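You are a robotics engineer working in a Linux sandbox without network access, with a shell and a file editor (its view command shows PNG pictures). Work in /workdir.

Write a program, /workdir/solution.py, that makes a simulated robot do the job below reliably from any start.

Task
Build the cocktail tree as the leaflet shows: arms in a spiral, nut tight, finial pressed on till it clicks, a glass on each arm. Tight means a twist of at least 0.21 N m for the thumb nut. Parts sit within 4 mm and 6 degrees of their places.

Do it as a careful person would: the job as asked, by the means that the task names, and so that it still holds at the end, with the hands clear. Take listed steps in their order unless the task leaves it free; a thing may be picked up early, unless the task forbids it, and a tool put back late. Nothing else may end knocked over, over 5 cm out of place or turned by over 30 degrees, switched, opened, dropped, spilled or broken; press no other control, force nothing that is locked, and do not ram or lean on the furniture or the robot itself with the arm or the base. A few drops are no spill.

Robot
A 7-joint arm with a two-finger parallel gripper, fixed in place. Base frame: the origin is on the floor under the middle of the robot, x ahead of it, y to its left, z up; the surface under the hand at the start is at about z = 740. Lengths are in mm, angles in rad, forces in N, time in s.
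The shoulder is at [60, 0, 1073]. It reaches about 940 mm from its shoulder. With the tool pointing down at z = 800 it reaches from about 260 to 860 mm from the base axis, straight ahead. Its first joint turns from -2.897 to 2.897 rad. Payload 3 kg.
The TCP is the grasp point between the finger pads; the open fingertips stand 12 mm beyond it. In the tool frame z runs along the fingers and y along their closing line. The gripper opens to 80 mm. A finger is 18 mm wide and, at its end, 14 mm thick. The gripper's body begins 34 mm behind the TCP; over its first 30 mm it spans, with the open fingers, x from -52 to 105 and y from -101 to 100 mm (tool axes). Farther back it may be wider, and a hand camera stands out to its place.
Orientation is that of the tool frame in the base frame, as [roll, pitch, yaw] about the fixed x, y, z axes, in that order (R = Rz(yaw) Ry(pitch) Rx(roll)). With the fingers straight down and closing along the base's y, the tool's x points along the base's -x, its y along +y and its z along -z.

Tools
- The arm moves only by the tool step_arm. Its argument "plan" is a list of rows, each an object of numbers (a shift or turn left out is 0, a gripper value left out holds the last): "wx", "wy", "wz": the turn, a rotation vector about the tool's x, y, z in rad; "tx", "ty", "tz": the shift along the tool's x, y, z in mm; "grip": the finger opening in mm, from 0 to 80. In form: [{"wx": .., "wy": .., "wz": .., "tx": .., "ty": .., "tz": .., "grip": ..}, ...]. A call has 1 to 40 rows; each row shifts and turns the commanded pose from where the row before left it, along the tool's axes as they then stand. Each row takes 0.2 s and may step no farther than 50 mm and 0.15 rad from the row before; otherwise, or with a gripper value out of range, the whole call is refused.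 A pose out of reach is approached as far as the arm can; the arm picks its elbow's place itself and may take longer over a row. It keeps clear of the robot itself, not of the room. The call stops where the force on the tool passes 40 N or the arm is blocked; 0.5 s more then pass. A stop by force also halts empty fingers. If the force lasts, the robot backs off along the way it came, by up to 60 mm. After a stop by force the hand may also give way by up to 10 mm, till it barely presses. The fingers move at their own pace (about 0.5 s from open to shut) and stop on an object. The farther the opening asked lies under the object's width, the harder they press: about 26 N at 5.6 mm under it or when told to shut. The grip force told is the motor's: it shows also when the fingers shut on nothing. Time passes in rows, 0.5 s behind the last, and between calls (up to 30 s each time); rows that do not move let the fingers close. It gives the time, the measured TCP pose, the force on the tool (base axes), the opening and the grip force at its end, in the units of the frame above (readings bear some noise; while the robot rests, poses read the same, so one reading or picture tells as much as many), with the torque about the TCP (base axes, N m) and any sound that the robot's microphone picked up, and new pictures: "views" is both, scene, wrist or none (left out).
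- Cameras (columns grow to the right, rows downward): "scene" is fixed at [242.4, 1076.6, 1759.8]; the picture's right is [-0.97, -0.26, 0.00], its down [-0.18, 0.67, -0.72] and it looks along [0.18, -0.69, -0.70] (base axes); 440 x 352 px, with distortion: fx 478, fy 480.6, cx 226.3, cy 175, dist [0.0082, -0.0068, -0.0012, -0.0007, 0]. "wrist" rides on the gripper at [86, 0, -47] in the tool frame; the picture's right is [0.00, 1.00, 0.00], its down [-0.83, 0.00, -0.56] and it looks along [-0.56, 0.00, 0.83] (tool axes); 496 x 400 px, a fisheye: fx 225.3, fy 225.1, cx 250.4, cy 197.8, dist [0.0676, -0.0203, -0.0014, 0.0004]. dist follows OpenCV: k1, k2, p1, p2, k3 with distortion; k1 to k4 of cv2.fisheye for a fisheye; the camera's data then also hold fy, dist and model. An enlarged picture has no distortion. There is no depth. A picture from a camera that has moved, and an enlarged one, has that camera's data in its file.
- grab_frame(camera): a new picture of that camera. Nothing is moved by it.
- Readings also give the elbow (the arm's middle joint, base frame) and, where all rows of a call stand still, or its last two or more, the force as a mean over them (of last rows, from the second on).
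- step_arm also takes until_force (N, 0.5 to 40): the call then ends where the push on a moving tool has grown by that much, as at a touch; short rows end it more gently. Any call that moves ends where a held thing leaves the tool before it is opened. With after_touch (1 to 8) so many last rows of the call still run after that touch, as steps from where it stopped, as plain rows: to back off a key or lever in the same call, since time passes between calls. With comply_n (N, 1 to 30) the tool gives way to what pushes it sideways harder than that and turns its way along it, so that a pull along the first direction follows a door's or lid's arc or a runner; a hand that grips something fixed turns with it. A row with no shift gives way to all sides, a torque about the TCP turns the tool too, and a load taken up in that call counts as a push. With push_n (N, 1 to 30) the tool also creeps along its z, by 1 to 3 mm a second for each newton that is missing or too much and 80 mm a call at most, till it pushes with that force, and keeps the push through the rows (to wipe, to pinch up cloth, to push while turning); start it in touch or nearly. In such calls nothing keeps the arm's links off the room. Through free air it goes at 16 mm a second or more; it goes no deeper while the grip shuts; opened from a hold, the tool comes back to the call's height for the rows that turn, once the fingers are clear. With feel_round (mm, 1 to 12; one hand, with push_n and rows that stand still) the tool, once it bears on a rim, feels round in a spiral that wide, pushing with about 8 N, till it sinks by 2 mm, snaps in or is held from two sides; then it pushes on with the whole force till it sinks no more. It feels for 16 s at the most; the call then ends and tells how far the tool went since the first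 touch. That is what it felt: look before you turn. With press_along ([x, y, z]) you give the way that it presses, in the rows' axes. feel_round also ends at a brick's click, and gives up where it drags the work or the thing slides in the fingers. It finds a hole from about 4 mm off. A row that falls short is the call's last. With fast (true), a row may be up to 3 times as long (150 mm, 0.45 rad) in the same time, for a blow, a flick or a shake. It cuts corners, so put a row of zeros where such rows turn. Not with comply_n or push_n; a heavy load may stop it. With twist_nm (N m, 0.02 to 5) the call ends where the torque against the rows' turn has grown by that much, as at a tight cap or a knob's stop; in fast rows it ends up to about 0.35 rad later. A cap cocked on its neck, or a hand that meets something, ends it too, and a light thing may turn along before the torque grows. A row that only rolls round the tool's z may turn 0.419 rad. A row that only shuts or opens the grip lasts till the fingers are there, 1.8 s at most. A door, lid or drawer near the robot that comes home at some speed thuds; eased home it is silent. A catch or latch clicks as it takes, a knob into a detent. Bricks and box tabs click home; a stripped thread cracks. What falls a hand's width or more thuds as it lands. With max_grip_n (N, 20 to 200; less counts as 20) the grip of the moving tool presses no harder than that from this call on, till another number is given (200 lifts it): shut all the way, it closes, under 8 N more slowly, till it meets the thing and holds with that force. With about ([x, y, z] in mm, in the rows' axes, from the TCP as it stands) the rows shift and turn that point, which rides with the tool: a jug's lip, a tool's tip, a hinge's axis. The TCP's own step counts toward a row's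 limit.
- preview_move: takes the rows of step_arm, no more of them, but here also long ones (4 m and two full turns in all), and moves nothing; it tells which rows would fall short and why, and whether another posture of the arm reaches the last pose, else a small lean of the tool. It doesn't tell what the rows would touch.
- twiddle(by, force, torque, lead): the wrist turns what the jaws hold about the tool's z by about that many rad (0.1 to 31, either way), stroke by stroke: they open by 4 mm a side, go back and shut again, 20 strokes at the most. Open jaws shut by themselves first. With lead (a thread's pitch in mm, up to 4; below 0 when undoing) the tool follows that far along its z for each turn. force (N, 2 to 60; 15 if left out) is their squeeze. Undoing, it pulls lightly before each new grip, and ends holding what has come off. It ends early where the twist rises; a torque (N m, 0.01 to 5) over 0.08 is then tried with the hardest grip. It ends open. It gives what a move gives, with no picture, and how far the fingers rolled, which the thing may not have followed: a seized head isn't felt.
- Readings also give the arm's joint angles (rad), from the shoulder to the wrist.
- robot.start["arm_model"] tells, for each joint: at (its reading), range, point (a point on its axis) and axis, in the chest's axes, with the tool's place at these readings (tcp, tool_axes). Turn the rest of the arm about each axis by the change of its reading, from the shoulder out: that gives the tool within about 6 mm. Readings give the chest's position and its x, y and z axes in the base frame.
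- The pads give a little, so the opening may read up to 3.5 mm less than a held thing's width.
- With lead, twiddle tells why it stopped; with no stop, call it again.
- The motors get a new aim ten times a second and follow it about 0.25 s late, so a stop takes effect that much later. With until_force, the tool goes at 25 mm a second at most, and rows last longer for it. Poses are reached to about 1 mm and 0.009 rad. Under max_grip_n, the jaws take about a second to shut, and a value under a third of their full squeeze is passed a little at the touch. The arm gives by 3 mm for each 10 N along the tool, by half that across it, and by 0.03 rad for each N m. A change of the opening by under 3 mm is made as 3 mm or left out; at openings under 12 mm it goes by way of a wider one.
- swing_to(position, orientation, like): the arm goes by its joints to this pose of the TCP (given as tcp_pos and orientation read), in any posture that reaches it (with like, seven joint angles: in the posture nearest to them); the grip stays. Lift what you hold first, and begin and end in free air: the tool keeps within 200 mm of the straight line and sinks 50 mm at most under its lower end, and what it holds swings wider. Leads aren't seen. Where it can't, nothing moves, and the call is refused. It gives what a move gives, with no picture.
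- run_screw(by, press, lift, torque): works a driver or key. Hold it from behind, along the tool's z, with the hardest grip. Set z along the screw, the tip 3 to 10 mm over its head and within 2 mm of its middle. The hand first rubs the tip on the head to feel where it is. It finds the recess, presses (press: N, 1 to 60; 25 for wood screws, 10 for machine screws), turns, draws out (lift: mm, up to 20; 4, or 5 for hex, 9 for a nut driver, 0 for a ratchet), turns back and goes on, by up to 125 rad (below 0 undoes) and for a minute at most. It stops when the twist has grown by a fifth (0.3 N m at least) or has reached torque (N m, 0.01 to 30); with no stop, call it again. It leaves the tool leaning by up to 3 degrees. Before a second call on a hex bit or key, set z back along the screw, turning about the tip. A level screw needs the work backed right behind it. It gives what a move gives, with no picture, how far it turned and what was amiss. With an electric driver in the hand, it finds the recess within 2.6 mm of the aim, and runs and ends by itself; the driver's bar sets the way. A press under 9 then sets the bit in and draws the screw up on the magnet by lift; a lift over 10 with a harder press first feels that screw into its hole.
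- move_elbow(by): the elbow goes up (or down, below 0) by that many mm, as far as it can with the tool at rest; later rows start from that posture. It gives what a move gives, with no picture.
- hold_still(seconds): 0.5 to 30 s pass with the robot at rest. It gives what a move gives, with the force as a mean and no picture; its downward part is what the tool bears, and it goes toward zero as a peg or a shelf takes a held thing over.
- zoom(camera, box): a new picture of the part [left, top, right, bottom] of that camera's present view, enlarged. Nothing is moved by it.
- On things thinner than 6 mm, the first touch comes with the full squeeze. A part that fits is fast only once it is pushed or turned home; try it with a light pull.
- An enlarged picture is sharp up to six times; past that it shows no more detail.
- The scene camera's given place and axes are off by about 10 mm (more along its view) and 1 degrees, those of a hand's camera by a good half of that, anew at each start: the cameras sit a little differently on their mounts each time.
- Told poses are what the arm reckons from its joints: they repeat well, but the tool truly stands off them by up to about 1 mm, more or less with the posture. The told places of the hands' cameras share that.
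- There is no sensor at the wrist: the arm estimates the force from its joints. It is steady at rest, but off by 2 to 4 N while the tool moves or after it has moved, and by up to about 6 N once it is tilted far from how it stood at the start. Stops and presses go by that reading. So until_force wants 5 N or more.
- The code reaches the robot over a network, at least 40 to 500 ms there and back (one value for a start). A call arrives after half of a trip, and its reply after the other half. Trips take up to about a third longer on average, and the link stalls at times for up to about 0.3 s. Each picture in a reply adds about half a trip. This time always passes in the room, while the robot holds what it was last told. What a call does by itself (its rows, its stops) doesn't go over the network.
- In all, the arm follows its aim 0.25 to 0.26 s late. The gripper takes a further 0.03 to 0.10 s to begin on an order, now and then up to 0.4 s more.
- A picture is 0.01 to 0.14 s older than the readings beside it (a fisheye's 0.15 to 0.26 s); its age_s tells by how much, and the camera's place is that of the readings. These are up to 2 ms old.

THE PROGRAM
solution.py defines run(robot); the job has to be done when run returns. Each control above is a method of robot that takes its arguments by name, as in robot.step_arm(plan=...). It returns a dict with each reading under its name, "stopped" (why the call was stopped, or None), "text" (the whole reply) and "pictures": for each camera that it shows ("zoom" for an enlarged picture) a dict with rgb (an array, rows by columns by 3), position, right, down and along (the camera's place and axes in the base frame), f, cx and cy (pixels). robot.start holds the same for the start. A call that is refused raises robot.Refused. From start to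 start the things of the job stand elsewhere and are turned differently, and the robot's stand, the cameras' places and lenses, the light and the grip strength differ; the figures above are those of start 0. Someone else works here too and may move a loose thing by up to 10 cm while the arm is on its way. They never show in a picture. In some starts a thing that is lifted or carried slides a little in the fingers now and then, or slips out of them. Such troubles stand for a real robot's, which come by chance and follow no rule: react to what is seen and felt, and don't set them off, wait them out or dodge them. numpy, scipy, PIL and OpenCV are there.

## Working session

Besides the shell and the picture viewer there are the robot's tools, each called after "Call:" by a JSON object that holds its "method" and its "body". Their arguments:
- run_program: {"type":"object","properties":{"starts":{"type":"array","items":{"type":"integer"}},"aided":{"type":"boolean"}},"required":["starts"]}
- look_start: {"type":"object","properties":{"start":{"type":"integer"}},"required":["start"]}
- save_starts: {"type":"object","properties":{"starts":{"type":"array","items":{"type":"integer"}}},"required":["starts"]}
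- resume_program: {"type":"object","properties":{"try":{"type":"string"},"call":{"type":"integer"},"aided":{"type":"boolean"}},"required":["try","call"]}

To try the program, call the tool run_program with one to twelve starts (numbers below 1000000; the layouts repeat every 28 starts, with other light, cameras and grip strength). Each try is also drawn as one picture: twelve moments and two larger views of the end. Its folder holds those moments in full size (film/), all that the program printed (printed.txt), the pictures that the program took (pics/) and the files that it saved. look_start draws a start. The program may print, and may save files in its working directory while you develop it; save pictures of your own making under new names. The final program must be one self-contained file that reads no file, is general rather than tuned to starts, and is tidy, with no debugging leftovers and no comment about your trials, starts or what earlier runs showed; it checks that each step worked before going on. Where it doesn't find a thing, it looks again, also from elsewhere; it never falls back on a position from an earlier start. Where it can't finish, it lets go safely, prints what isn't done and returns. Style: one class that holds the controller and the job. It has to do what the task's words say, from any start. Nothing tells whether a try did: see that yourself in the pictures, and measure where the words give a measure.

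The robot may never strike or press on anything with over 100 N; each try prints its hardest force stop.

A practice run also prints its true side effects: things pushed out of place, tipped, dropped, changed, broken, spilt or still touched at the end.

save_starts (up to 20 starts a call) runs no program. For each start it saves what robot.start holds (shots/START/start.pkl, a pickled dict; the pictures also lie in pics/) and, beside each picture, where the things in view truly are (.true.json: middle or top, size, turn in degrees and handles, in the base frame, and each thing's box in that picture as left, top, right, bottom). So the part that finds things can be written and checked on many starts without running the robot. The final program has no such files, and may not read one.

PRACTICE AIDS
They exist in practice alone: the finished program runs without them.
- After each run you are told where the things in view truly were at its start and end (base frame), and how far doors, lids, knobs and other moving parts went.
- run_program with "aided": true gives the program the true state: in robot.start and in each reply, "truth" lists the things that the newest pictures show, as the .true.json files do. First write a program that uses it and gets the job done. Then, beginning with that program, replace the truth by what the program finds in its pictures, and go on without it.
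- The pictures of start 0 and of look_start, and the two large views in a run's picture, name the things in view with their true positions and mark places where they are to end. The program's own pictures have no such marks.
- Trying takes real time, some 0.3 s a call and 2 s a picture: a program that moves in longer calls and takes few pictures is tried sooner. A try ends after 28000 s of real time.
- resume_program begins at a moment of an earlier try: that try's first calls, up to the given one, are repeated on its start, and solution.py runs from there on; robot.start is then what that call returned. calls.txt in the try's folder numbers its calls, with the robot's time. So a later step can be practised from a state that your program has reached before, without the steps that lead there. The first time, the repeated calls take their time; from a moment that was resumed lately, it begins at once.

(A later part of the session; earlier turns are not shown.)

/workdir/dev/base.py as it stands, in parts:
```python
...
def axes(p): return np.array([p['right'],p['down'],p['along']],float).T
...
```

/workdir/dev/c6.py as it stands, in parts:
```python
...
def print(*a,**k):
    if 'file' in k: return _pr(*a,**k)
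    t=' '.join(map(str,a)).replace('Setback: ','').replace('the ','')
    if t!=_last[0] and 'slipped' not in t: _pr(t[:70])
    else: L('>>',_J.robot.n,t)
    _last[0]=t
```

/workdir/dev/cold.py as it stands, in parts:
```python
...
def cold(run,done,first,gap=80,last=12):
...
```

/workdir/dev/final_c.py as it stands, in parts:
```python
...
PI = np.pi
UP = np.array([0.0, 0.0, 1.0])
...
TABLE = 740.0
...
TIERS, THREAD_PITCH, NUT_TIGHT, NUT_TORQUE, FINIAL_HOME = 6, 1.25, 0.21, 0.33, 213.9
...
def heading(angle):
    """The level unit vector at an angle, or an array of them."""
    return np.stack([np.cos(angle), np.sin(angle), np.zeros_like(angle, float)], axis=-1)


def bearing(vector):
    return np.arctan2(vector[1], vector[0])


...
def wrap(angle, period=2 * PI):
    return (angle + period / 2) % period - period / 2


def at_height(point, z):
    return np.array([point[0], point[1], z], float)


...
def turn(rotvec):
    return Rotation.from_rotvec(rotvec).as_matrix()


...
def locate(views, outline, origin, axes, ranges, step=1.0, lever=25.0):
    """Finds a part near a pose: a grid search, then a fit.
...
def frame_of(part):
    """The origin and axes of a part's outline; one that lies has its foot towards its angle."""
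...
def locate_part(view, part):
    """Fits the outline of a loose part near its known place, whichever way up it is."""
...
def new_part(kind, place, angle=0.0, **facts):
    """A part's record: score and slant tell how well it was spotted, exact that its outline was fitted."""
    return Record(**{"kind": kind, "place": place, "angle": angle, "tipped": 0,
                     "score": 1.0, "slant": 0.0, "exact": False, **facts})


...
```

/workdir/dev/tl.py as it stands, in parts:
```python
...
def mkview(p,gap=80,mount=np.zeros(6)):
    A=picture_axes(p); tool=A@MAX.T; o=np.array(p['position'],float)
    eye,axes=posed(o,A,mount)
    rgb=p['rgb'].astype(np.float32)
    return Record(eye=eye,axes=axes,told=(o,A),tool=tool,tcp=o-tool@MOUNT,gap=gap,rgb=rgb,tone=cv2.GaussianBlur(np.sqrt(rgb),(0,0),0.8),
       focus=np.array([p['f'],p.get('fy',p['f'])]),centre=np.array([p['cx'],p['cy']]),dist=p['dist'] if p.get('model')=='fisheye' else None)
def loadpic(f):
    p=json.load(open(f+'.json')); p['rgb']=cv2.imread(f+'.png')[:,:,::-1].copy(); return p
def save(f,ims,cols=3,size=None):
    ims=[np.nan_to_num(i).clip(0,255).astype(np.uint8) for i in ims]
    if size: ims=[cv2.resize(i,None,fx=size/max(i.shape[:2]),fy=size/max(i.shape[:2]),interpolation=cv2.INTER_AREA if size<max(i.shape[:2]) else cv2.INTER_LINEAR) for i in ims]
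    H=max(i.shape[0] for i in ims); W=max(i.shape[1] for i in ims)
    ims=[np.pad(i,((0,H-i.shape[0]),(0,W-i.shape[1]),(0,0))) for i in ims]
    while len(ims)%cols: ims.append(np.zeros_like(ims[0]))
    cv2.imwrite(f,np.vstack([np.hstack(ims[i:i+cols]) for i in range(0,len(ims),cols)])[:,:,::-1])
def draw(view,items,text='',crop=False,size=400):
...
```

View /workdir/v/m.png

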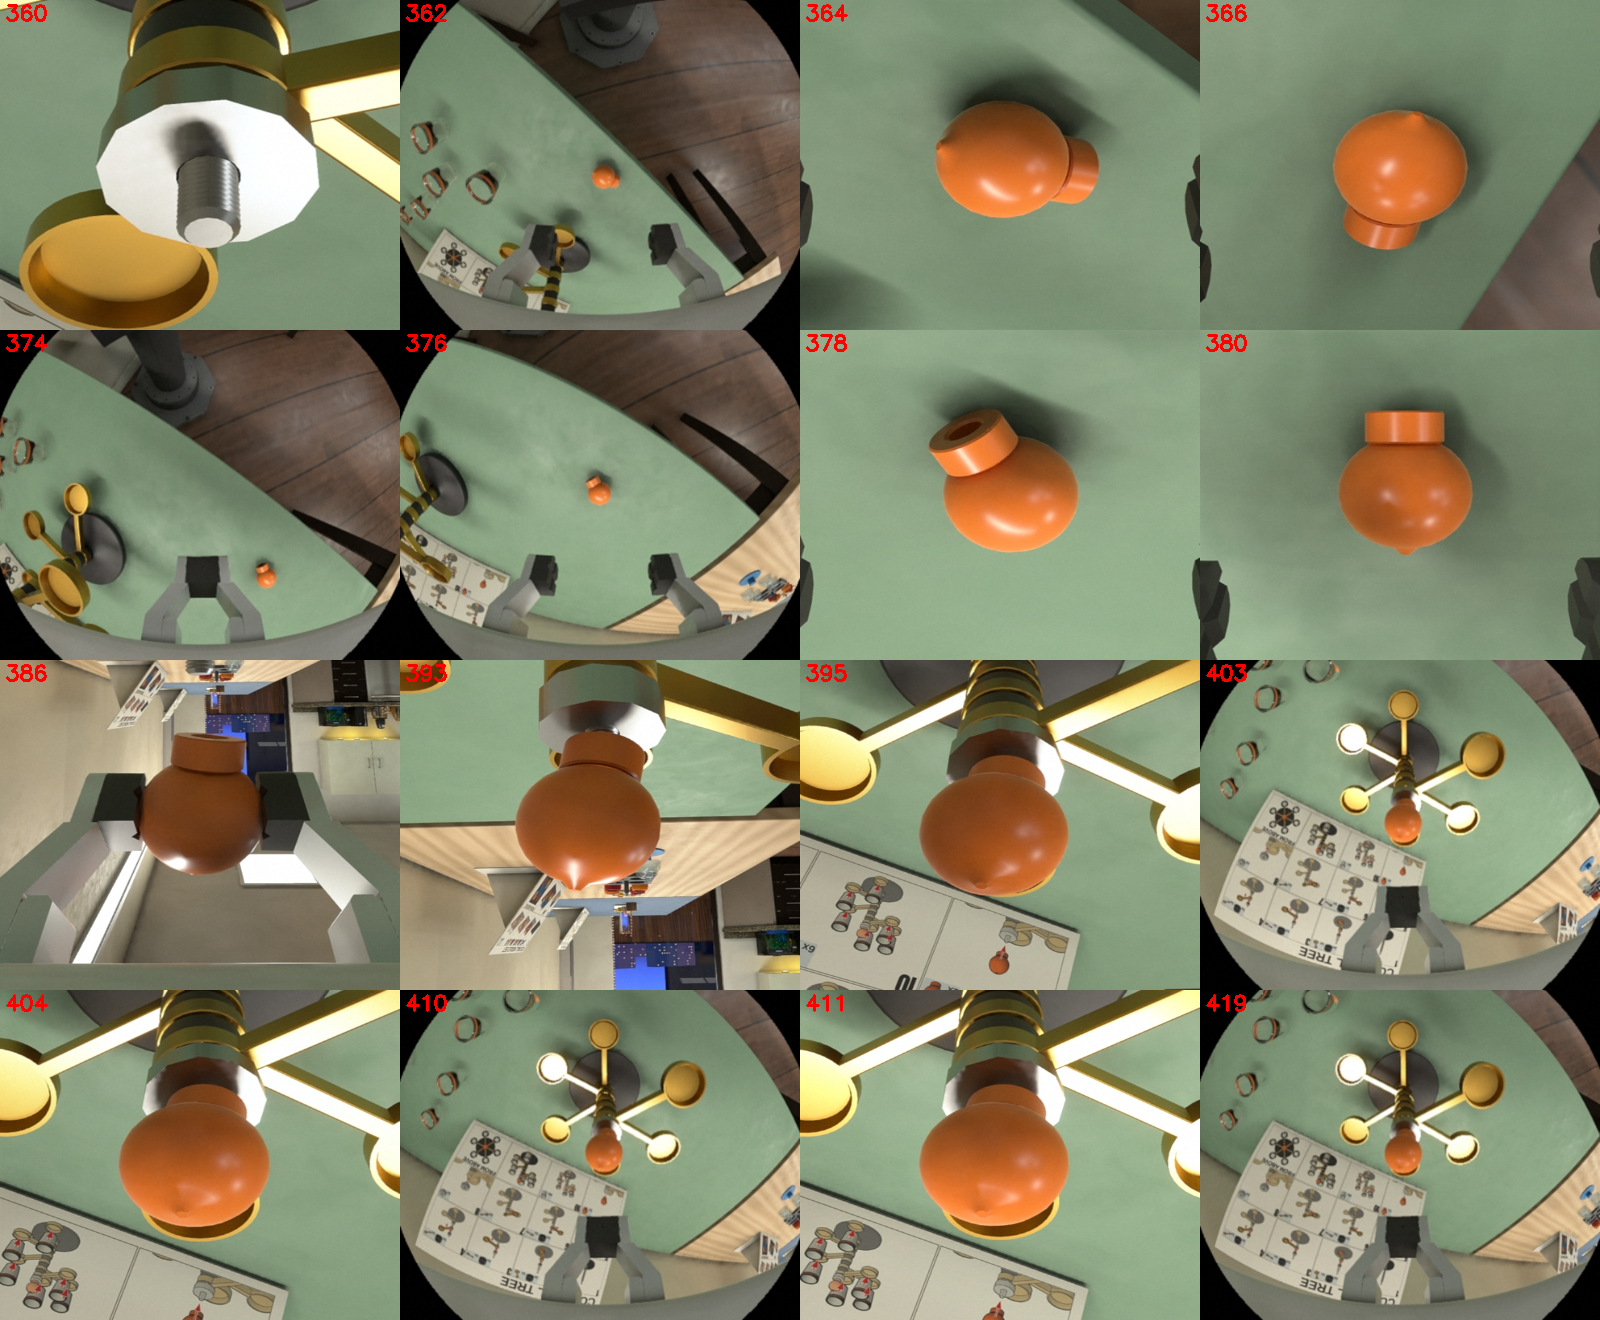

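```bash
cd /workdir; cat src/b_fit.py
```

```text
# ---------------------------------------------------------------- outlines
# An outline gives the edges of a part that an eye sees, as rows of a point and
# the edge's direction there. All is in the part's frame: z up from its foot.

def ring(radius, z, x=0.0, count=48):
    angle = np.arange(count) * 2 * PI / count
    return np.hstack([radius * heading(angle) + [x, 0, z], heading(angle + PI / 2)])


def line(a, b, count):
    a, b = np.array(a, float), np.array(b, float)
    points = a + (b - a) * ((np.arange(count) + 0.5) / count)[:, None]
    return np.hstack([points, np.tile((b - a) / np.linalg.norm(b - a), (count, 1))])


def polygon(radius, z, sides, first, count):
    corners = radius * heading(first + np.arange(sides + 1) * 2 * PI / sides) + z * UP
    return np.vstack([line(a, b, count) for a, b in zip(corners, corners[1:])])


def facing(edges, eye):
    """For the points of a ring or polygon, whether the wall there faces the eye."""
    return np.sum(np.cross(edges[:, 3:], UP) * (eye - edges[:, :3]), axis=1) > 0


def flanks(profile, eye, count, x=0.0):
    """The two side silhouettes of a turned shape, given as (radius, z) pairs."""
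    eye = eye - [x, 0, 0]
    edges = [np.zeros((0, 6))]
    for (r0, z0), (r1, z1) in zip(profile, profile[1:]):
        cosine = (r0 + (r1 - r0) / (z1 - z0) * (eye[2] - z0)) / max(np.hypot(eye[0], eye[1]), 1e-6)
        if abs(cosine) < 0.95:
            for side in (-1, 1):
                out = heading(bearing(eye) + side * np.arccos(cosine))
                edges.append(line(r0 * out + [x, 0, z0], r1 * out + [x, 0, z1], count))
    return np.vstack(edges)


def drum(radius, height, eye, x=0.0, count=40):
    """The outer edges, a little rounded, of an upright cylinder."""
    top, bottom = ring(radius, height - 0.25, x, count), ring(radius, 0.25, x, count)
    return np.vstack([top[facing(top, eye) | (eye[2] > height)], bottom[facing(bottom, eye) | (eye[2] < 0)],
                      flanks([(radius, 0), (radius, height)], eye, 4, x)])


def foot_outline(eye):
    rim = ring(FOOT_RADIUS, FOOT_EDGE, count=90)
    return rim[~facing(rim, eye)]


def stud_outline(eye, bare=22.0):
    shoulder = ring(STUD_RADIUS, STUD_TOP - 2.5, count=24)
    steep = eye[2] - STUD_TOP > 2.5 * np.hypot(eye[0], eye[1])
    return np.vstack([ring(STUD_RADIUS - 1, STUD_TOP, count=20), shoulder[~facing(shoulder, eye) & steep],
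                      flanks([(STUD_RADIUS, STUD_TOP - bare), (STUD_RADIUS, STUD_TOP - 2.5)], eye, 12)])


def pole_outline(eye):
    """The stud and, about it, the top of the pole's hexagon."""
    edges = polygon(POLE_FLATS / np.sqrt(3), HEX_TOP, 6, PI / 6, 8)
    stud = np.linspace(STUD_FOOT, STUD_TOP - 2.5, 15)[:, None, None] * UP
    sight = eye - edges[:, :3]
    crossing = edges[:, :3] + sight * ((stud[..., 2] - HEX_TOP) / sight[:, 2])[..., None]
    return np.vstack([stud_outline(eye), edges[(apart(crossing, stud) > STUD_RADIUS + 0.15).all(0)]])


def arm_outline(eye):
    ends = np.vstack([drum(HUB_RADIUS, ARM_HEIGHT, eye, count=28), drum(CUP_RADIUS, ARM_HEIGHT, eye, ARM_SPAN, 52)])
    at_bar = (np.abs(ends[:, 1]) < BAR_HALF + 1) & (ends[:, 0] > 0) & (ends[:, 0] < ARM_SPAN)
    bar = [(-BAR_HALF, ARM_HEIGHT), (BAR_HALF, ARM_HEIGHT)] + [(np.sign(eye[1]) * BAR_HALF, 0)] * int(abs(eye[1]) > 20)
    return np.vstack([ends[~at_bar], ring(CUP_BORE, ARM_HEIGHT - 0.25, ARM_SPAN, 36),
                      polygon(HUB_FLATS / np.sqrt(3), ARM_HEIGHT, 6, PI / 6, 4),
                      *[line((HUB_RADIUS + 1, y, z), (ARM_SPAN - CUP_RADIUS - 1, y, z), 10) for y, z in bar]])


def cup_outline(eye):
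    return np.vstack([drum(CUP_RADIUS, ARM_HEIGHT, eye), ring(CUP_BORE, ARM_HEIGHT - 0.25)])


def spacer_outline(eye):
    bores = [ring(SPACER_BORE, SPACER_HEIGHT - 0.3, count=20)] * int(eye[2] > 2 * SPACER_HEIGHT)
    return np.vstack([drum(SPACER_RADIUS, SPACER_HEIGHT, eye), *bores])


def nut_outline(eye):
    """The boss under the nut shows only to an eye that is aside of the axis, and not far above."""
    top, bottom = (polygon(NUT_RADIUS, z, 12, PI / 12, 4) for z in (NUT_HEIGHT, BOSS_HEIGHT))
    rise = np.arctan2(eye[2] - NUT_HEIGHT / 2, np.hypot(eye[0], eye[1]))
    boss, root = ring(BOSS_RADIUS, 0.0, count=30), ring(BOSS_RADIUS, BOSS_HEIGHT, count=30)
    shoulders = [flanks([(radius, low), (radius, high)], eye, count) for radius, low, high, count in (
        (NUT_RADIUS - 0.2, BOSS_HEIGHT, NUT_HEIGHT, 8), (BOSS_RADIUS, 0, BOSS_HEIGHT, 3))]
    return np.vstack([top[facing(top, eye) | (rise > 0.1)], bottom[facing(bottom, eye) | (rise < -0.1)],
                      *[ring(NUT_BORE, NUT_HEIGHT * (rise > 0), count=20)] * int(abs(rise) > 0.25),
                      boss[facing(boss, eye) & (-1.35 < rise < 0.6)], root[facing(root, eye) & (-1.35 < rise < -0.25)],
                      *shoulders * int(abs(rise) < 0.5)])


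def glass_outline(eye):
    """The far side of a glass shows only to an eye that looks in at its mouth."""
    rim, base = ring(GLASS_RADIUS, GLASS_HEIGHT), ring(GLASS_BASE, 1.0, count=30)
    inside = eye[2] - GLASS_HEIGHT > 0.2 * np.hypot(eye[0], eye[1])
    near = facing(ring(*GLASS_BAND[0]), eye)
    far = ~facing(ring(GLASS_BASE, GLASS_BAND[0][1]), eye) & inside
    return np.vstack([rim[near | inside], ring(GLASS_BORE, GLASS_HEIGHT)[near & inside], base[facing(base, eye)],
                      *[ring(*edge)[near | far] for edge in GLASS_BAND],
                      flanks([(GLASS_BASE, 0), (GLASS_RADIUS, GLASS_HEIGHT)], eye, 10 if inside else 16)])


def ball_outline(eye):
    near = BALL_RADIUS / np.linalg.norm(eye)
    across = np.linalg.svd(eye[None])[2][1:]
    circle = ring(BALL_RADIUS * np.sqrt(1 - near ** 2), 0)
    return np.hstack([circle[:, :2] @ across + eye * near ** 2, circle[:, 3:5] @ across])


def finial_outline(eye):
    """The origin is in the ball's middle, the neck below it. The neck's root shows only from close beside it."""
    ball = ball_outline(eye)
    end, root = (ring(NECK_RADIUS, -depth, count=32) for depth in (NECK_END, NECK_TOP))
    close_by = abs(eye[2] + NECK_END) < 35 and np.linalg.norm(eye) < 115
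    neck = np.vstack([end[facing(end, eye) | (eye[2] < -NECK_END)], root[facing(root, eye) & close_by],
                      *[ring(NECK_BORE, -NECK_END, count=24)] * int(eye[2] < -2 * NECK_END),
                      flanks([(NECK_RADIUS, -NECK_END), (NECK_RADIUS, -NECK_TOP)], eye, 7)])
    sight = neck[:, :3] - eye
    length = np.linalg.norm(sight, axis=1)
    in_line = np.linalg.norm(np.cross(sight, eye), axis=1) < (BALL_RADIUS + 0.3) * length
    hidden = in_line & (length > np.linalg.norm(eye))
    return np.vstack([ball[ball[:, 2] > 1 - NECK_TOP], neck[~hidden]])


OUTLINES = {"arm": arm_outline, "spacer": spacer_outline, "nut": nut_outline,
            "finial": finial_outline, "glass": glass_outline}


# ------------------------------------------------------------ edge fitting

def posed(origin, axes, change):
    """A pose shifted along and turned about its own axes by six numbers, or by rows of six."""
    change = np.asarray(change, float)
    return origin + change[..., :3] @ axes.T, axes @ turn(change[..., 3:])


def mounted(view, mount):
    """The view with the camera off its told place by the six numbers of mount."""
    eye, axes = posed(*view.told, mount)
    return Record(**{**vars(view), "eye": eye, "axes": axes})


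def seen_edges(view, outline, origin, axes):
    edges = outline((view.eye - origin) @ axes)
    return edges[~behind_hand(view, origin + edges[:, :3] @ axes.T, 0.0)]


def edge_pixels(view, edges, origin, axes):
    """Pixels and normals in the picture of edges at a pose, or at a stack of poses."""
    axes = np.swapaxes(axes, -1, -2)
    points = origin[..., None, :] + edges[:, :3] @ axes
    pixels = project(view, points)
    along = project(view, points + 0.1 * edges[:, 3:] @ axes) - pixels
    along /= np.linalg.norm(along, axis=-1, keepdims=True) + 1e-9
    return pixels, along[..., ::-1] * [1, -1]


def pixels_per_mm(view, point):
    return np.linalg.norm(np.diff(project(view, np.array([point, point + view.axes[:, 0]])), axis=0))


def edge_scores(view, edges, origins, axes, blur):
    """How well the edges lie on contrast at each of many poses, from 0 to 1."""
    sigma = np.clip(blur * pixels_per_mm(view, origins[0] + axes[0] @ edges[:, :3].mean(0)), 1.0, 40.0)
    tone = cv2.GaussianBlur(view.tone, (0, 0), sigma)
    pixels, normals = edge_pixels(view, edges, origins, axes)
    steps = [sample(cv2.Sobel(tone, cv2.CV_32F, *order) * (sigma / 3), pixels) for order in ((1, 0), (0, 1))]
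    across = np.linalg.norm(steps[0] * normals[..., :1] + steps[1] * normals[..., 1:], axis=-1)
    along = np.linalg.norm(steps[0] * normals[..., 1:] - steps[1] * normals[..., :1], axis=-1)
    return np.nan_to_num((across - along).clip(0) / (across + 0.8)).mean(-1)


def nearest_contrast(view, pixels, normals, reach):
    """Along each normal, the offset in pixels and the strength of the likeliest edge."""
    steps = np.arange(-np.ceil(reach) - 2, np.ceil(reach) + 3)
    tone = sample(view.tone, pixels[:, None] + steps[:, None] * normals[:, None])
    slope = np.nan_to_num(np.linalg.norm(tone[:, 2:] - tone[:, :-2], axis=-1))
    left, middle, right = slope[:, :-2], slope[:, 1:-1], slope[:, 2:]
    merit = np.sqrt(middle) * ((middle >= left) & (middle > right)) * np.exp(-0.5 * (steps[2:-2] / reach) ** 2)
    rows, best = np.arange(len(pixels)), merit.argmax(1)
    left, middle, right = left[rows, best], middle[rows, best], right[rows, best]
    shift = 0.5 * (right - left) / np.maximum(2 * middle - left - right, 1e-6)
    return steps[2:-2][best] + shift.clip(-0.5, 0.5), middle * (merit[rows, best] > 0)


def fit_edges(scene, start, spread, reaches):
    """Fits numbers so that outlines lie on edges in pictures.

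    scene(numbers) lists (view, outline, origin, axes). The numbers are expected within
    spread of 0, and edges are sought within each of the reaches in turn. Gives the
    numbers and, for each item of the scene, the share of its outline that was found.
    """
    numbers, spread = np.array(start, float), np.array(spread, float)
    for reach in reaches:
        items = scene(numbers)
        nudged = [scene(numbers + 1e-3 * row) for row in np.diag(spread)]
        slopes, misses, weights, scales = [], [], [], []
        for i, (view, outline, origin, axes) in enumerate(items):
            edges = seen_edges(view, outline, origin, axes)
            if len(edges) < 4:
                return numbers, np.zeros(len(items))
            scale = pixels_per_mm(view, origin + axes @ edges[:, :3].mean(0))
            pixels, normals = edge_pixels(view, edges, origin, axes)
            offset, strength = nearest_contrast(view, pixels, normals, np.clip(reach * scale, 2.0, 100.0))
            moved = [project(n[i][0], n[i][2] + edges[:, :3] @ n[i][3].T) - pixels for n in nudged]
            slopes.append(np.column_stack([np.sum(m * normals, axis=1) for m in moved]) * 1e3 / scale)
            misses.append(offset / scale)
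            weights.append(strength ** 2 / (strength ** 2 + 0.09))
            scales.append(np.full(len(edges), max(reach / 3, 0.6 / scale)))
        bounds = np.cumsum([len(m) for m in misses])[:-1]
        slopes, misses, weights, scales = map(np.concatenate, (slopes, misses, weights, scales))
        step = np.zeros(len(numbers))
        for width in (3, 2, 1, 1):
            weight = weights / (1 + ((misses - slopes @ step) / (width * scales)) ** 2) / (3 * scales) ** 2
            normal = slopes.T @ (slopes * weight[:, None]) + np.eye(len(numbers))
            step = np.linalg.solve(normal, slopes.T @ (weight * misses) - numbers / spread)
        numbers = numbers + step * spread
    found = weights * (np.abs(misses - slopes @ step) < 2 * scales)
    return numbers, np.array([part.mean() for part in np.split(found, bounds)])


def locate(views, outline, origin, axes, ranges, step=1.0, lever=25.0):
    """Finds a part near a pose: a grid search, then a fit.

    ranges tells how far the part may be shifted along and turned about its own axes; those
    below a step are only fitted. Gives its origin, its axes and the share of edges found.
    """
    ranges = np.array(ranges, float)
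    counts = np.floor(ranges / np.repeat([step, step / lever], 3)).astype(int)
    grid = np.stack(np.meshgrid(*[np.linspace(-r, r, 2 * n + 1) if n else [0.0]
                                  for r, n in zip(ranges, counts)], indexing="ij"), axis=-1).reshape(-1, 6)
    scores = np.zeros(len(grid))
    for view in views:
        edges = seen_edges(view, outline, origin, axes)
        if len(edges) < 4:
            return Record(origin=origin, axes=axes, share=0.0)
        scores += edge_scores(view, edges, *posed(origin, axes, grid), 0.5 * step)
    fits = []
    for _ in range(3):
        start = grid[scores.argmax()]
        change, shares = fit_edges(lambda c: [(v, outline, *posed(origin, axes, c)) for v in views], start,
                                   np.maximum(ranges, 1e-5), [1.2 * step, 0.8 * step, 0.6, 0.45, 0.45])
        fits.append((shares.mean(), change))
        scores[np.abs((grid - start) * np.repeat([1, lever], 3)).max(1) < 1.6 * step] = -1
        if scores.max() <= 0:
            break
    share, change = max(fits, key=lambda fit: fit[0])
    origin, axes = posed(origin, axes, change)
    return Record(origin=origin, axes=axes, share=share)


def frame_of(part):
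    """The origin and axes of a part's outline; one that lies has its foot towards its angle."""
    lying = LYING.get((part.kind, part.tipped))
    if lying is None:
        return part.place, turn(part.angle * UP)
    axes = turn(part.angle * UP) @ turn([0, -lying.tip, 0])
    return part.place + lying.height * UP - lying.along * axes[:, 2], axes


def locate_on_end(view, part, tipped):
    """Fits a part that stands upright or upside down near its known place."""
    spin, lever = {"arm": (0.12, 60), "nut": (0.27, 15)}.get(part.kind, (0, 25))
    origin, axes = frame_of(new_part(part.kind, part.place, part.angle, tipped=tipped))
    fit = locate([view], OUTLINES[part.kind], origin, axes, [10, 10, 0.5, 0, 0, spin], 1.6, lever)
    return Record(place=at_height(fit.origin, TABLE), angle=bearing(fit.axes[:, 0]), tipped=tipped, share=fit.share)


def locate_on_side(view, kind, tipped, place, slack):
    """Fits a part on its side, turned any way, within slack of a place."""
    step, along = max(1.0, slack / 7), LYING[kind, tipped].along
    origins = []
    for angle in ALL_ROUND:
        origin, axes = frame_of(new_part(kind, place, angle, tipped=tipped))
        shifts = np.mgrid[-slack:slack + 0.1:step, -slack:slack + 0.1:step, :1].reshape(3, -1).T
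        edges = seen_edges(view, OUTLINES[kind], origin, axes)
        if len(edges) >= 4:
            scores = edge_scores(view, edges, origin + shifts, np.tile(axes, (len(shifts), 1, 1)), 0.5 * step)
            origins.append((scores.max(), origin + shifts[scores.argmax()], axes))
    ranges = [0.4, step, step, 0.2, 0.04, 0]
    fits = [locate([view], OUTLINES[kind], origin, axes, ranges, 1.0, 18 + along)
            for _, origin, axes in sorted(origins, key=lambda item: -item[0])[:8]]
    fit = max(fits, key=lambda fit: fit.share, default=Record(origin=place, axes=LEVEL, share=0.0))
    return Record(place=at_height(fit.origin + along * fit.axes[:, 2], TABLE), angle=bearing(-fit.axes[:, 2]),
                  tipped=tipped, share=fit.share)


def locate_leaning(view, arm):
    """Fits an arm that leans with its cup or its hub on something as high as the tree's foot."""
    fits = [locate([view], arm_outline, arm.place + raised * UP, turn(arm.angle * UP) @ turn([0, pitch, 0]),
                   [10, 10, 1.9, 0.2, 0.06, 0.12], 2.0, 40) for raised, pitch in ((1.5, -0.14), (FOOT_EDGE + 2, 0.14))]
    fit = max(fits, key=lambda fit: fit.share)
    return Record(place=at_height(fit.origin, TABLE), angle=bearing(fit.axes[:, 0]), tipped=0, share=fit.share - 0.08)


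def locate_part(view, part):
    """Fits the outline of a loose part near its known place, whichever way up it is."""
    if part.kind == "finial":
        ball = locate([view], ball_outline, frame_of(part)[0], LEVEL, [12, 12, 0.5, 0, 0, 0], 1.5)
        fits = [locate_on_side(view, "finial", tipped, at_height(ball.origin, TABLE), 0.0) for tipped in (0, 2)]
        return max(fits, key=lambda fit: fit.share + 0.03 * fit.tipped)
    fits = [locate_on_end(view, part, tipped) for tipped in ((0, 2) if part.kind == "nut" else (0,))]
    if part.tipped or max(fit.share for fit in fits) <= 0.68:
        fits.append(locate_leaning(view, part) if part.kind == "arm"
                    else locate_on_side(view, part.kind, 1, part.place, BULK[part.kind][0]))
    return max(fits, key=lambda fit: fit.share + 0.05 * (fit.tipped == part.tipped and not vague(part)))


def fit_mount(views, foot):
    """The camera's offset on its mount and the foot's place, from pictures of the bare foot.

    Also gives how many of the pictures agree with both.
    """
    sightings = []
    for view in views:
        rim = locate([view], foot_outline, foot, LEVEL, [28, 28, 16, 0, 0, 0], 4.0)
        if rim.share > 0.5:
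            stud = locate([view], stud_outline, rim.origin, LEVEL, [5, 5, 3, 0, 0, 0])
            points = np.array([rim.origin + FOOT_EDGE * UP, stud.origin + STUD_TOP * UP])
            sightings.append((view, (points - view.eye) @ view.axes))

    def misses(numbers):
        place, rows = at_height(numbers[6:], TABLE), []
        for view, (rim, stud) in sightings:
            eye, axes = posed(*view.told, numbers[:6])
            to_stud = np.cross(axes @ stud, place + STUD_TOP * UP - eye) / np.linalg.norm(stud)
            rows.append(np.r_[eye + axes @ rim - place - FOOT_EDGE * UP, 1.5 * to_stud] / 0.7)
        return np.reshape(rows, (-1, 6))

    spread = np.repeat([10.0, 0.01], 3)
    numbers = least_squares(lambda n: np.r_[misses(n).ravel(), n[:6] / spread], np.r_[np.zeros(6), foot[:2]],
                            loss="soft_l1", x_scale=np.r_[spread, 10, 10]).x
    return numbers[:6], at_height(numbers[6:], TABLE), int(np.sum(np.abs(misses(numbers)).max(1, initial=0) < 3))
```

```bash
cd /workdir; cat src/a_geom.py; cat dev/cold.py; cat dev/tl.py
```

```text
"""Builds the cocktail tree with the hand camera as the only eye.

Lengths are in mm and angles in rad, in the base frame. A hand pose is a TCP
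position, a yaw (the way the hand camera faces) and a tilt (above 0 the
fingers lean that way, below 0 they lean towards the camera).
"""
from itertools import product
from types import SimpleNamespace as Record

import cv2
import numpy as np
from scipy import ndimage
from scipy.optimize import least_squares
from scipy.spatial.transform import Rotation

PI = np.pi
UP = np.array([0.0, 0.0, 1.0])
LEVEL = np.eye(3)
ALL_ROUND = np.arange(24) * PI / 12
LENGTHWISE = ALL_ROUND[np.abs(np.sin(ALL_ROUND)) < 0.6]
SHOULDER = np.array([60.0, 0.0, 1073.0])
UPPER_ARM, FOREARM, FOREARM_KINK, WRIST_BACK, WRIST_ASIDE = 326.6, 392.8, 0.212, 210.0, 88.0
TABLE = 740.0
LEAFLET_TOP, LEAFLET_LEAN = 275.0, 0.42
CAMERA_PLACE = np.array([85.8, 0.0, -47.05])
CAMERA_AXES = np.array([[0, 1, 0], [-0.82705, 0, -0.56213], [-0.56213, 0, 0.82705]]).T

# The kit. Heights on the tree are given above the table.
FOOT_RADIUS, FOOT_EDGE, COLLAR_TOP = 65.0, 12.0, 30.0
POLE_FLATS, HEX_TOP, STUD_FOOT, STUD_TOP, STUD_RADIUS = 12.0, 166.5, 171.0, 200.0, 4.0
ARM_HEIGHT, ARM_SPAN, BAR_HALF = 12.0, 90.0, 3.8
HUB_RADIUS, HUB_FLATS, CUP_RADIUS, CUP_BORE, CUP_FLOOR = 13.2, 12.5, 22.95, 20.9, 2.5
SPACER_HEIGHT, SPACER_RADIUS, SPACER_BORE = 14.0, 11.9, 7.5
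NUT_HEIGHT, NUT_RADIUS, NUT_BORE, BOSS_HEIGHT, BOSS_RADIUS = 14.0, 15.2, 4.3, 4.0, 11.1
BALL_RADIUS, NECK_RADIUS, NECK_BORE, NECK_TOP, NECK_END = 15.9, 9.5, 4.3, 13.5, 22.3
GLASS_HEIGHT, GLASS_RADIUS, GLASS_BORE, GLASS_BASE = 56.0, 23.5, 20.5, 17.5
GLASS_BAND = ((22.85, 47.0), (23.5, 53.2))
TIERS, THREAD_PITCH, NUT_TIGHT, NUT_TORQUE, FINIAL_HOME = 6, 1.25, 0.21, 0.33, 213.9
BULK = {"arm": (CUP_RADIUS, ARM_HEIGHT), "spacer": (SPACER_RADIUS, SPACER_HEIGHT), "nut": (NUT_RADIUS, NUT_HEIGHT),
        "finial": (24.0, 40.0), "glass": (GLASS_RADIUS, GLASS_HEIGHT)}
# Parts that lie, by kind and by the quarter turns that would right them: the angle from upright, the point of
# their axis by which they are taken, that point's height above the table, and the hand's yaws and tilts for it.
LYING = {("finial", 0): Record(tip=1.27, along=0.0, height=BALL_RADIUS),
         ("finial", 2): Record(tip=2.55, along=0.0, height=BALL_RADIUS, yaws=[PI], tilts=(-0.9, -0.8)),
         ("glass", 1): Record(tip=1.46, along=44.0, height=22.3, yaws=[PI], tilts=(-0.9,)),
         ("spacer", 1): Record(tip=PI / 2, along=7.0, height=SPACER_RADIUS, yaws=[PI], tilts=(-0.7, -0.55)),
         ("nut", 1): Record(tip=PI / 2, along=9.0, height=14.7, yaws=[PI], tilts=(-0.9, -0.75)),
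         ("nut", 2): Record(tip=PI, along=9.0, height=5.0, yaws=ALL_ROUND[::2], tilts=(-0.9,))}
STEPS = ([(kind, tier) for tier in range(TIERS) for kind in ("arm", "spacer")][:-1]
         + [("nut", TIERS - 1), ("finial", TIERS - 1)] + [("glass", tier) for tier in range(TIERS)])

# How parts are held: the jaws' opening, the part's width, the TCP's height above the table,
# the yaws from the part's own direction and the tilts at which it is taken for the tree,
# and the range of tilts at which the hand can set it on the tree.
GRIPS = {
    "arm": Record(opening=30, width=7.5, height=15.0, yaws=[PI], tilts=(0.175, 0.26), leans=(0.08, 0.55)),
    "spacer": Record(opening=45, width=23.0, height=13.5, yaws=ALL_ROUND,
                     tilts=(0.0, 0.15, -0.15, 0.3, -0.3, -0.45), leans=(-0.6, 0.55)),
    "nut": Record(opening=50, width=29.0, height=17.0, yaws=ALL_ROUND[::2],
                  tilts=(0.0, 0.15, -0.15, 0.3, -0.3), leans=(-0.4, 0.4)),
    "finial": Record(opening=54, width=31.0, height=BALL_RADIUS, yaws=[PI],
                     tilts=(-0.6, -0.45, -0.75), leans=(0.2, 1.0)),
    "glass": Record(opening=68, width=45.5, height=46.0, yaws=ALL_ROUND, tilts=(0.38, 0.5, 0.22), leans=(0.0, 0.75))}
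SPARE_TILTS = (0.0, 0.15, -0.15, 0.3, -0.3, 0.38, -0.5, -0.65, -0.8, -0.9)
ARM_GRIP, HUB_GRIP, EMPTY_GAP, ATTEMPTS = 56.0, 26.0, 3.5, 14
FOLDED, STRETCHED, LEAST_CLEARANCE, BY_THE_TREE = 287.0, 706.0, 6.0, 170.0

# Seeing: the least score of a spotted part, a kind's lead where two are spotted in one place, the least share
# of a found outline, and the places (along, across, facing) about the foot from which the table is looked over.
LEAST_SCORE, WOOD_WARMTH = 0.35, 0.29
PRECEDENCE = {"arm": 0.8, "glass": 0.35, "finial": 0.2, "nut": 0.0, "spacer": 0.0}
LEAST_SHARE = {"arm": 0.55, "spacer": 0.5, "nut": 0.66, "finial": 0.68, "glass": 0.56}
LOOKOUTS = ((-40, 130, 1.57), (-40, -130, -1.57), (60, 400, 1.57), (60, -400, -1.57), (230, 330, 0.6),
            (200, -330, -0.6), (-150, 330, 0.0), (-150, -330, 0.0), (-130, 0, 0.0), (100, 0, 3.0))


# ---------------------------------------------------------------- geometry

def heading(angle):
    """The level unit vector at an angle, or an array of them."""
    return np.stack([np.cos(angle), np.sin(angle), np.zeros_like(angle, float)], axis=-1)


def bearing(vector):
    return np.arctan2(vector[1], vector[0])


def unit(vector):
    return vector / np.linalg.norm(vector)


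def wrap(angle, period=2 * PI):
    return (angle + period / 2) % period - period / 2


def at_height(point, z):
    return np.array([point[0], point[1], z], float)


def round_robot(radius, azimuth, z):
    """The point at a level distance and a bearing from the shoulder, and at a height."""
    return at_height(SHOULDER + radius * heading(azimuth), z)


def apart(a, b):
    """The level distance between points."""
    return np.linalg.norm(np.asarray(a)[..., :2] - np.asarray(b)[..., :2], axis=-1)


def turn(rotvec):
    return Rotation.from_rotvec(rotvec).as_matrix()


def workable(yaw, position):
    """The same yaw, within the turn that the wrist can make at a position."""
    middle = bearing(position - SHOULDER) + PI / 4
    return middle + wrap(yaw - middle)


def hand_axes(yaw, tilt):
    return turn(yaw * UP) @ turn([0, -tilt, 0]) @ np.diag([-1.0, 1.0, -1.0])


def read_axes(reply):
    return Rotation.from_euler("xyz", reply["orientation"]).as_matrix()


# ------------------------------------------------------------------ camera

def picture_axes(picture):
    return Rotation.from_matrix(np.column_stack([picture[k] for k in ("right", "down", "along")])).as_matrix()


def fisheye_radius(angle, k):
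    square = angle * angle
    return angle * (1 + square * (k[0] + square * (k[1] + square * (k[2] + square * k[3]))))


def project(view, points):
    """The pixels at which base-frame points show."""
    local = (points - view.eye) @ view.axes
    if view.dist is None:
        scale = 1 / np.maximum(local[..., 2], 1e-3)
    else:
        off = np.maximum(np.hypot(local[..., 0], local[..., 1]), 1e-9)
        scale = fisheye_radius(np.minimum(np.arctan2(off, local[..., 2]), 1.5), view.dist) / off
    return local[..., :2] * scale[..., None] * view.focus + view.centre


def sample(image, pixels):
    """Image values at an array of pixels; NaN outside of the picture."""
    flat = pixels.reshape(-1, 2).astype(np.float32)
    count = len(flat)
    flat = np.concatenate([flat, np.zeros((-count % 1024, 2), np.float32)]).reshape(-1, 1024, 2)
    values = cv2.remap(image, flat, None, cv2.INTER_LINEAR, borderMode=cv2.BORDER_CONSTANT, borderValue=[np.nan] * 4)
    return values.reshape(-1, *image.shape[2:])[:count].reshape(pixels.shape[:-1] + image.shape[2:])


def behind_hand(view, points, slack=3.0):
    """Which points the fingers or the hand's body hide from the camera."""
    eye = (view.eye - view.tcp) @ view.tool
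    ray = (points - view.eye) @ view.tool
    ray = np.where(np.abs(ray) < 1e-6, 1e-6, ray)
    half = view.gap / 2
    boxes = [([-22, -101, -100], [22, 101, -34])]
    for side in (-1, 1):
        for inner, outer, back, tip in ((0, 14, -8, 12), (10, 27, -34, -8)):
            across = sorted((side * (half + inner), side * (half + outer)))
            boxes.append(([-9, across[0], back], [9, across[1], tip]))
    hidden = np.zeros(points.shape[:-1], bool)
    for low, high in boxes:
        a, b = (np.array(low) - slack - eye) / ray, (np.array(high) + slack - eye) / ray
        enter, leave = np.minimum(a, b).max(-1), np.maximum(a, b).min(-1)
        hidden |= (enter < leave) & (enter > 0) & (enter < 1)
    return hidden


def tints(rgb):
    """Redness and blueness against green, and brightness, all logarithmic."""
    level = np.log(rgb + 6.0)
    return np.stack([level[..., 0] - level[..., 1], level[..., 2] - level[..., 1], level[..., 1]], axis=-1)


def table_tint(rgb):
    tint = tints(cv2.blur(rgb.astype(np.float32), (5, 5))).reshape(-1, 3)
    greenness = -np.maximum(tint[:, 0], tint[:, 1])
    return np.median(tint[greenness > 0.6 * np.percentile(greenness, 97)], axis=0)


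# rebuilds a controller state from the pictures of a clean run
exec(open('/workdir/dev/rp.py').read())
exec(open('/workdir/src/d_room.py').read()); exec(open('/workdir/src/e_ctl.py').read())
def cold(run,done,first,gap=80,last=12):
    P=pics(run); j=CocktailTree.__new__(CocktailTree)
    lens=loadpic(f'/workdir/runs/{run}/pics/000_wrist'); j.lens=lens; j.tint=table_tint(lens['rgb'])
    cache=f'/workdir/runs/{run}/cold.pkl'
    Z=[f for n,f in sorted(P.items()) if f.endswith('zoom')]; W=[(n,f) for n,f in sorted(P.items()) if f.endswith('wrist')]
    if os.path.exists(cache): j.mount,j.foot,j.room=pickle.load(open(cache,'rb'))
    else:
        z0=min(n for n,f in P.items() if f.endswith('zoom'))
        foot=spot_foot(mkview(([lens]+[loadpic(f) for n,f in W if n<z0])[-1]),j.tint)
        j.mount,j.foot,ok=fit_mount([mkview(loadpic(f)) for f in Z[:5]],foot)
        z6=sorted(n for n,f in P.items() if f.endswith('zoom'))[6]
        j.room=chart_room([mkview(loadpic(f),80,j.mount) for n,f in W if z0<n<z6-3],j.tint,j.foot)
        pickle.dump((j.mount,j.foot,j.room),open(cache,'wb'))
    j.first_angle=np.radians(first); j.built=STEPS[:done]; j.parts=[]; j.doubted=[]; j.balked=[]; j.held=None
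    j.at_tree=j.clicked=j.fell_short=False; j.yaw=bearing(j.foot-SHOULDER); j.tilt=0.
    return j,P,W
CASES={20:(18,150),21:(10,-165),23:(9,-165),25:(11,-120)}
def upd(j,view,lost): j.parts=spot_parts(view,j.tint,j.room,j.tree(j.built),j.parts,lost)
def terms(j,position,yaw,tilt,opening,columns):
    balls,reach=j.body_at(position,yaw,tilt,opening)
    return np.array([column_gaps(columns,balls).min(),room_gaps(j.room,balls).min()-6,reach,18+40*wrist_bend(position,hand_axes(yaw,tilt))])
import sys,glob,json,pickle,os
for _f in ('a_geom','b_fit','c_map'): exec(open(f'/workdir/src/{_f}.py').read())
np.set_printoptions(suppress=True,precision=2,linewidth=200)
MOUNT=np.array([85.8,0,-47.05]); MAX=np.array([[0,1,0],[-.82705,0,-.56213],[-.56213,0,.82705]]).T
def mkview(p,gap=80,mount=np.zeros(6)):
    A=picture_axes(p); tool=A@MAX.T; o=np.array(p['position'],float)
    eye,axes=posed(o,A,mount)
    rgb=p['rgb'].astype(np.float32)
    return Record(eye=eye,axes=axes,told=(o,A),tool=tool,tcp=o-tool@MOUNT,gap=gap,rgb=rgb,tone=cv2.GaussianBlur(np.sqrt(rgb),(0,0),0.8),
       focus=np.array([p['f'],p.get('fy',p['f'])]),centre=np.array([p['cx'],p['cy']]),dist=p['dist'] if p.get('model')=='fisheye' else None)
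def loadpic(f):
    p=json.load(open(f+'.json')); p['rgb']=cv2.imread(f+'.png')[:,:,::-1].copy(); return p
def save(f,ims,cols=3,size=None):
    ims=[np.nan_to_num(i).clip(0,255).astype(np.uint8) for i in ims]
    if size: ims=[cv2.resize(i,None,fx=size/max(i.shape[:2]),fy=size/max(i.shape[:2]),interpolation=cv2.INTER_AREA if size<max(i.shape[:2]) else cv2.INTER_LINEAR) for i in ims]
    H=max(i.shape[0] for i in ims); W=max(i.shape[1] for i in ims)
    ims=[np.pad(i,((0,H-i.shape[0]),(0,W-i.shape[1]),(0,0))) for i in ims]
    while len(ims)%cols: ims.append(np.zeros_like(ims[0]))
    cv2.imwrite(f,np.vstack([np.hstack(ims[i:i+cols]) for i in range(0,len(ims),cols)])[:,:,::-1])
def draw(view,items,text='',crop=False,size=400):
    im=view.rgb.astype(np.uint8).copy(); P=[]
    for outline,o,A in items:
        e=seen_edges(view,outline,o,A); P.append(project(view,o+e[:,:3]@A.T))
    P=np.vstack(P) if P else np.zeros((0,2))
    k=size/max(im.shape[:2]); off=np.zeros(2)
    if crop and len(P):
        lo,hi=P.min(0),P.max(0); h=(hi-lo).max()*.65+5; off=(lo+hi)/2-h; k=size/2/h
    im=cv2.warpAffine(im,np.array([[k,0,-off[0]*k],[0,k,-off[1]*k]]),(size,size),flags=cv2.INTER_CUBIC)
    for p in (P-off)*k: cv2.circle(im,(int(p[0]*16),int(p[1]*16)),14,(0,255,255),-1,cv2.LINE_AA,4)
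    cv2.putText(im,text,(3,14),0,.45,(255,255,0),1); return im
def loaddata(d):
    D=pickle.load(open(d+'/data.pkl','rb'))
    for k,v in list(D.items()):
            v=Record(**v); v.rgb=v.rgb.astype(np.float32); v.tone=cv2.GaussianBlur(np.sqrt(v.rgb),(0,0),0.8); D[k]=v
    return D
def rect(v,O,u,w,half,n=500,grid=5):
    O,u,w=map(lambda a:np.array(a,float),(O,u,w))
    g=(np.arange(n)-(n-1)/2)*2*half/n
    U,W=np.meshgrid(g,-g); im=np.nan_to_num(sample(v.rgb,project(v,O+U[...,None]*u+W[...,None]*w))).astype(np.uint8)
    ov=im.copy()
    for t in np.arange(-int(half/grid)*grid,half,grid):
        k=int(round((n-1)/2+t*n/2/half)); col=(255,0,0) if t==0 else (0,255,255)
        cv2.line(ov,(k,0),(k,n),col,1); cv2.line(ov,(0,k),(n,k),col,1)
    return cv2.addWeighted(im,.8,ov,.2,0)
def side(v,O,half,n=500,grid=5):
    d=np.array(O)-v.eye; u=np.array([d[1],-d[0],0]); return rect(v,O,u/np.linalg.norm(u),UP,half,n,grid)
def top(v,O,half,n=500,grid=5): return rect(v,O,[1,0,0],[0,1,0],half,n,grid)
def truth(s):
    T={}
    for f in glob.glob(f'/workdir/shots/{s}/pics/*.true.json'):
        for t in json.load(open(f))['things']: T[tuple(t['centre'])]=t
    return list(T.values())
def fitdims(names,items,reaches=(2,1.5,1,.7,.5,.5,.4,.4),show=True):
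    """items: (views, outline, origin, axes, spread6). Gauss-Newton on poses and global dimensions."""
    G=globals(); x=np.array([G[n] for n in names],float); P=[np.zeros(6) for _ in items]; nd=len(names); N=nd+6*len(items)
    def setd(x):
        for n,v in zip(names,x): G[n]=float(v)
    for reach in reaches:
        J=[];r=[];w=[]
        for k,(vs,ol,o,A,sp) in enumerate(items):
            for v in vs:
                setd(x); oo,AA=posed(o,A,P[k]); eye=(v.eye-oo)@AA; e=ol(eye); keep=~behind_hand(v,oo+e[:,:3]@AA.T,0.); 
                sc=pixels_per_mm(v,oo); px,nm=edge_pixels(v,e,oo,AA); off,st=nearest_contrast(v,px,nm,max(reach*sc,2))
                j=np.zeros((len(e),N))
                for i in range(nd):
                    y=x.copy(); y[i]+=1e-4; setd(y); e2=ol(eye)
                    if len(e2)==len(e): j[:,i]=np.sum((project(v,oo+e2[:,:3]@AA.T)-px)*nm,1)/1e-4
                setd(x)
                for i in range(6):
                    o2,A2=posed(o,A,P[k]+1e-5*np.eye(6)[i]); j[:,nd+6*k+i]=np.sum((project(v,o2+e[:,:3]@A2.T)-px)*nm,1)/1e-5
                J.append(j/sc); r.append(off/sc); w.append(keep*st**2/(st**2+.09))
        J,r,w=map(np.concatenate,(J,r,w)); sp=np.r_[np.full(nd,5.),np.concatenate([np.maximum(i[4],1e-5) for i in items])]
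        cur=np.r_[np.zeros(nd),np.concatenate(P)]; d=np.zeros(N); s=max(reach/3,.1)
        for wd in (3,2,1,1):
            W=w/(1+((r-J@d)/(wd*s))**2)/(3*s)**2; H=J.T@(J*W[:,None])+np.diag(sp**-2.); d=np.linalg.solve(H,J.T@(W*r)-cur/sp**2)
        x=x+d[:nd]; P=[p+d[nd+6*k:nd+6*k+6] for k,p in enumerate(P)]
    setd(x)
    if show: print({n:f'{v:.2f}±{e:.2f}' for n,v,e in zip(names,x,np.sqrt(np.diag(np.linalg.inv(H))))})
    return [posed(i[2],i[3],p) for i,p in zip(items,P)]
def loadfit(f):
    v,o,A,rg,a,k=pickle.load(open(f,'rb')); v=Record(**v); v.rgb=cv2.imdecode(v.rgb,1).astype(np.float32); v.tone=cv2.GaussianBlur(np.sqrt(v.rgb),(0,0),0.8); return v,o,A
def loadstate(run):
    return pickle.load(open(sorted(glob.glob(f'/workdir/runs/{run}*/state_*.pkl'),key=lambda f:int(f.split('_')[-1][:-4]))[-1],'rb'))
```

```bash
cd /workdir; cat > /tmp/m.py <<'E'
exec(open('/workdir/dev/cold.py').read())
j,P,W=cold('050_start2831',12,150.)
print(j.foot,j.mount)
ims=[]
v=mkview(loadpic(P[380]),54,j.mount)
print('tcp',v.tcp)
# ray to centre
def ballnear(v,z):
    d=v.axes@np.r_[(np.array(v.rgb.shape[1::-1])/2-v.centre)/v.focus,1]; return v.eye+d*(z-v.eye[2])/d[2]
for n in (378,380):
    v=mkview(loadpic(P[n]),54,j.mount)
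    p=new_part('finial',at_height(ballnear(v,TABLE+16),TABLE),0.)
    f=locate_part(v,p); yaw=bearing(v.tool[:,1])-PI/2
    print(n,f,'yaw',yaw,'rel',wrap(f.angle+PI-yaw),'tilt',np.arctan2(v.tool[:,2]@heading(yaw),-v.tool[2,2]))
    ims.append(draw(v,[(finial_outline,*frame_of(new_part('finial',f.place,f.angle,tipped=f.tipped)))],str(n),True))
v=mkview(loadpic(P[386]),31,j.mount)
for n in (386,393,395,404,420,484):
    v=mkview(loadpic(P[n]),31 if n==386 else 54 if n<400 else 0,j.mount)
    o=v.tcp if n==386 else at_height(j.foot,TABLE+FINIAL_HOME)
    yaw=bearing(v.tool[:,1])-PI/2; A=turn(yaw*UP)
    f=locate([v],finial_outline,o,A,[4,4,6,0.25,0.25,0],1.3,20)
    print(n,'tcp',v.tcp,'origin',f.origin,'off',(f.origin-j.foot)@A,'axis',f.axes[:,2]@A,f.share)
    ims.append(draw(v,[(finial_outline,f.origin,f.axes)],str(n),True))
save('/workdir/v/m.png',ims,4)
E
python3 /tmp/m.py
```

```text
[ 542.16 -277.64  740.  ] [ 0.37 -0.82 -2.37 -0.01 -0.01  0.01]
tcp [700.73 -30.78 820.35]
378 namespace(place=array([700.78, -29.64, 740.  ]), angle=np.float64(3.1303998682905307), tipped=0, share=np.float32(0.8373782)) yaw -0.5221478178194068 rel 0.510955032520144 tilt -0.0033131490628237766
380 namespace(place=array([699.99, -29.26, 740.  ]), angle=np.float64(3.131668107183573), tipped=0, share=np.float32(0.94823575)) yaw -0.012148735618116469 rel 0.002224189211897709 tilt -0.44941919267984937
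386 tcp [ 540.86 -278.48  983.51] origin [ 540.52 -278.56  982.09] off [ -1.89   0.02 242.09] axis [ 0.01 -0.12  0.99] 0.9025047
393 tcp [ 541.   -278.28 1014.79] origin [ 542.5  -280.99  954.23] off [ -1.37  -3.08 214.23] axis [-0.04 -0.18  0.98] 0.9179712
395 tcp [ 557.3  -287.35 1006.  ] origin [ 543.06 -280.93  954.16] off [  2.41  -2.41 214.16] axis [ 0.13 -0.13  0.98] 0.9514075
404 tcp [ 542.82 -281.22 1032.6 ] origin [ 542.76 -280.88  954.51] off [  2.12  -2.52 214.51] axis [ 0.14 -0.13  0.98] 0.9676568
420 tcp [ 542.46 -281.12 1032.28] origin [ 543.09 -280.81  954.67] off [  2.38  -2.28 214.67] axis [ 0.14 -0.13  0.98] 0.98310715Traceback (most recent call last):
  File "/tmp/m.py", line 18, in <module>
    v=mkview(loadpic(P[n]),31 if n==386 else 54 if n<400 else 0,j.mount)
                     ~^^^
KeyError: 484
```

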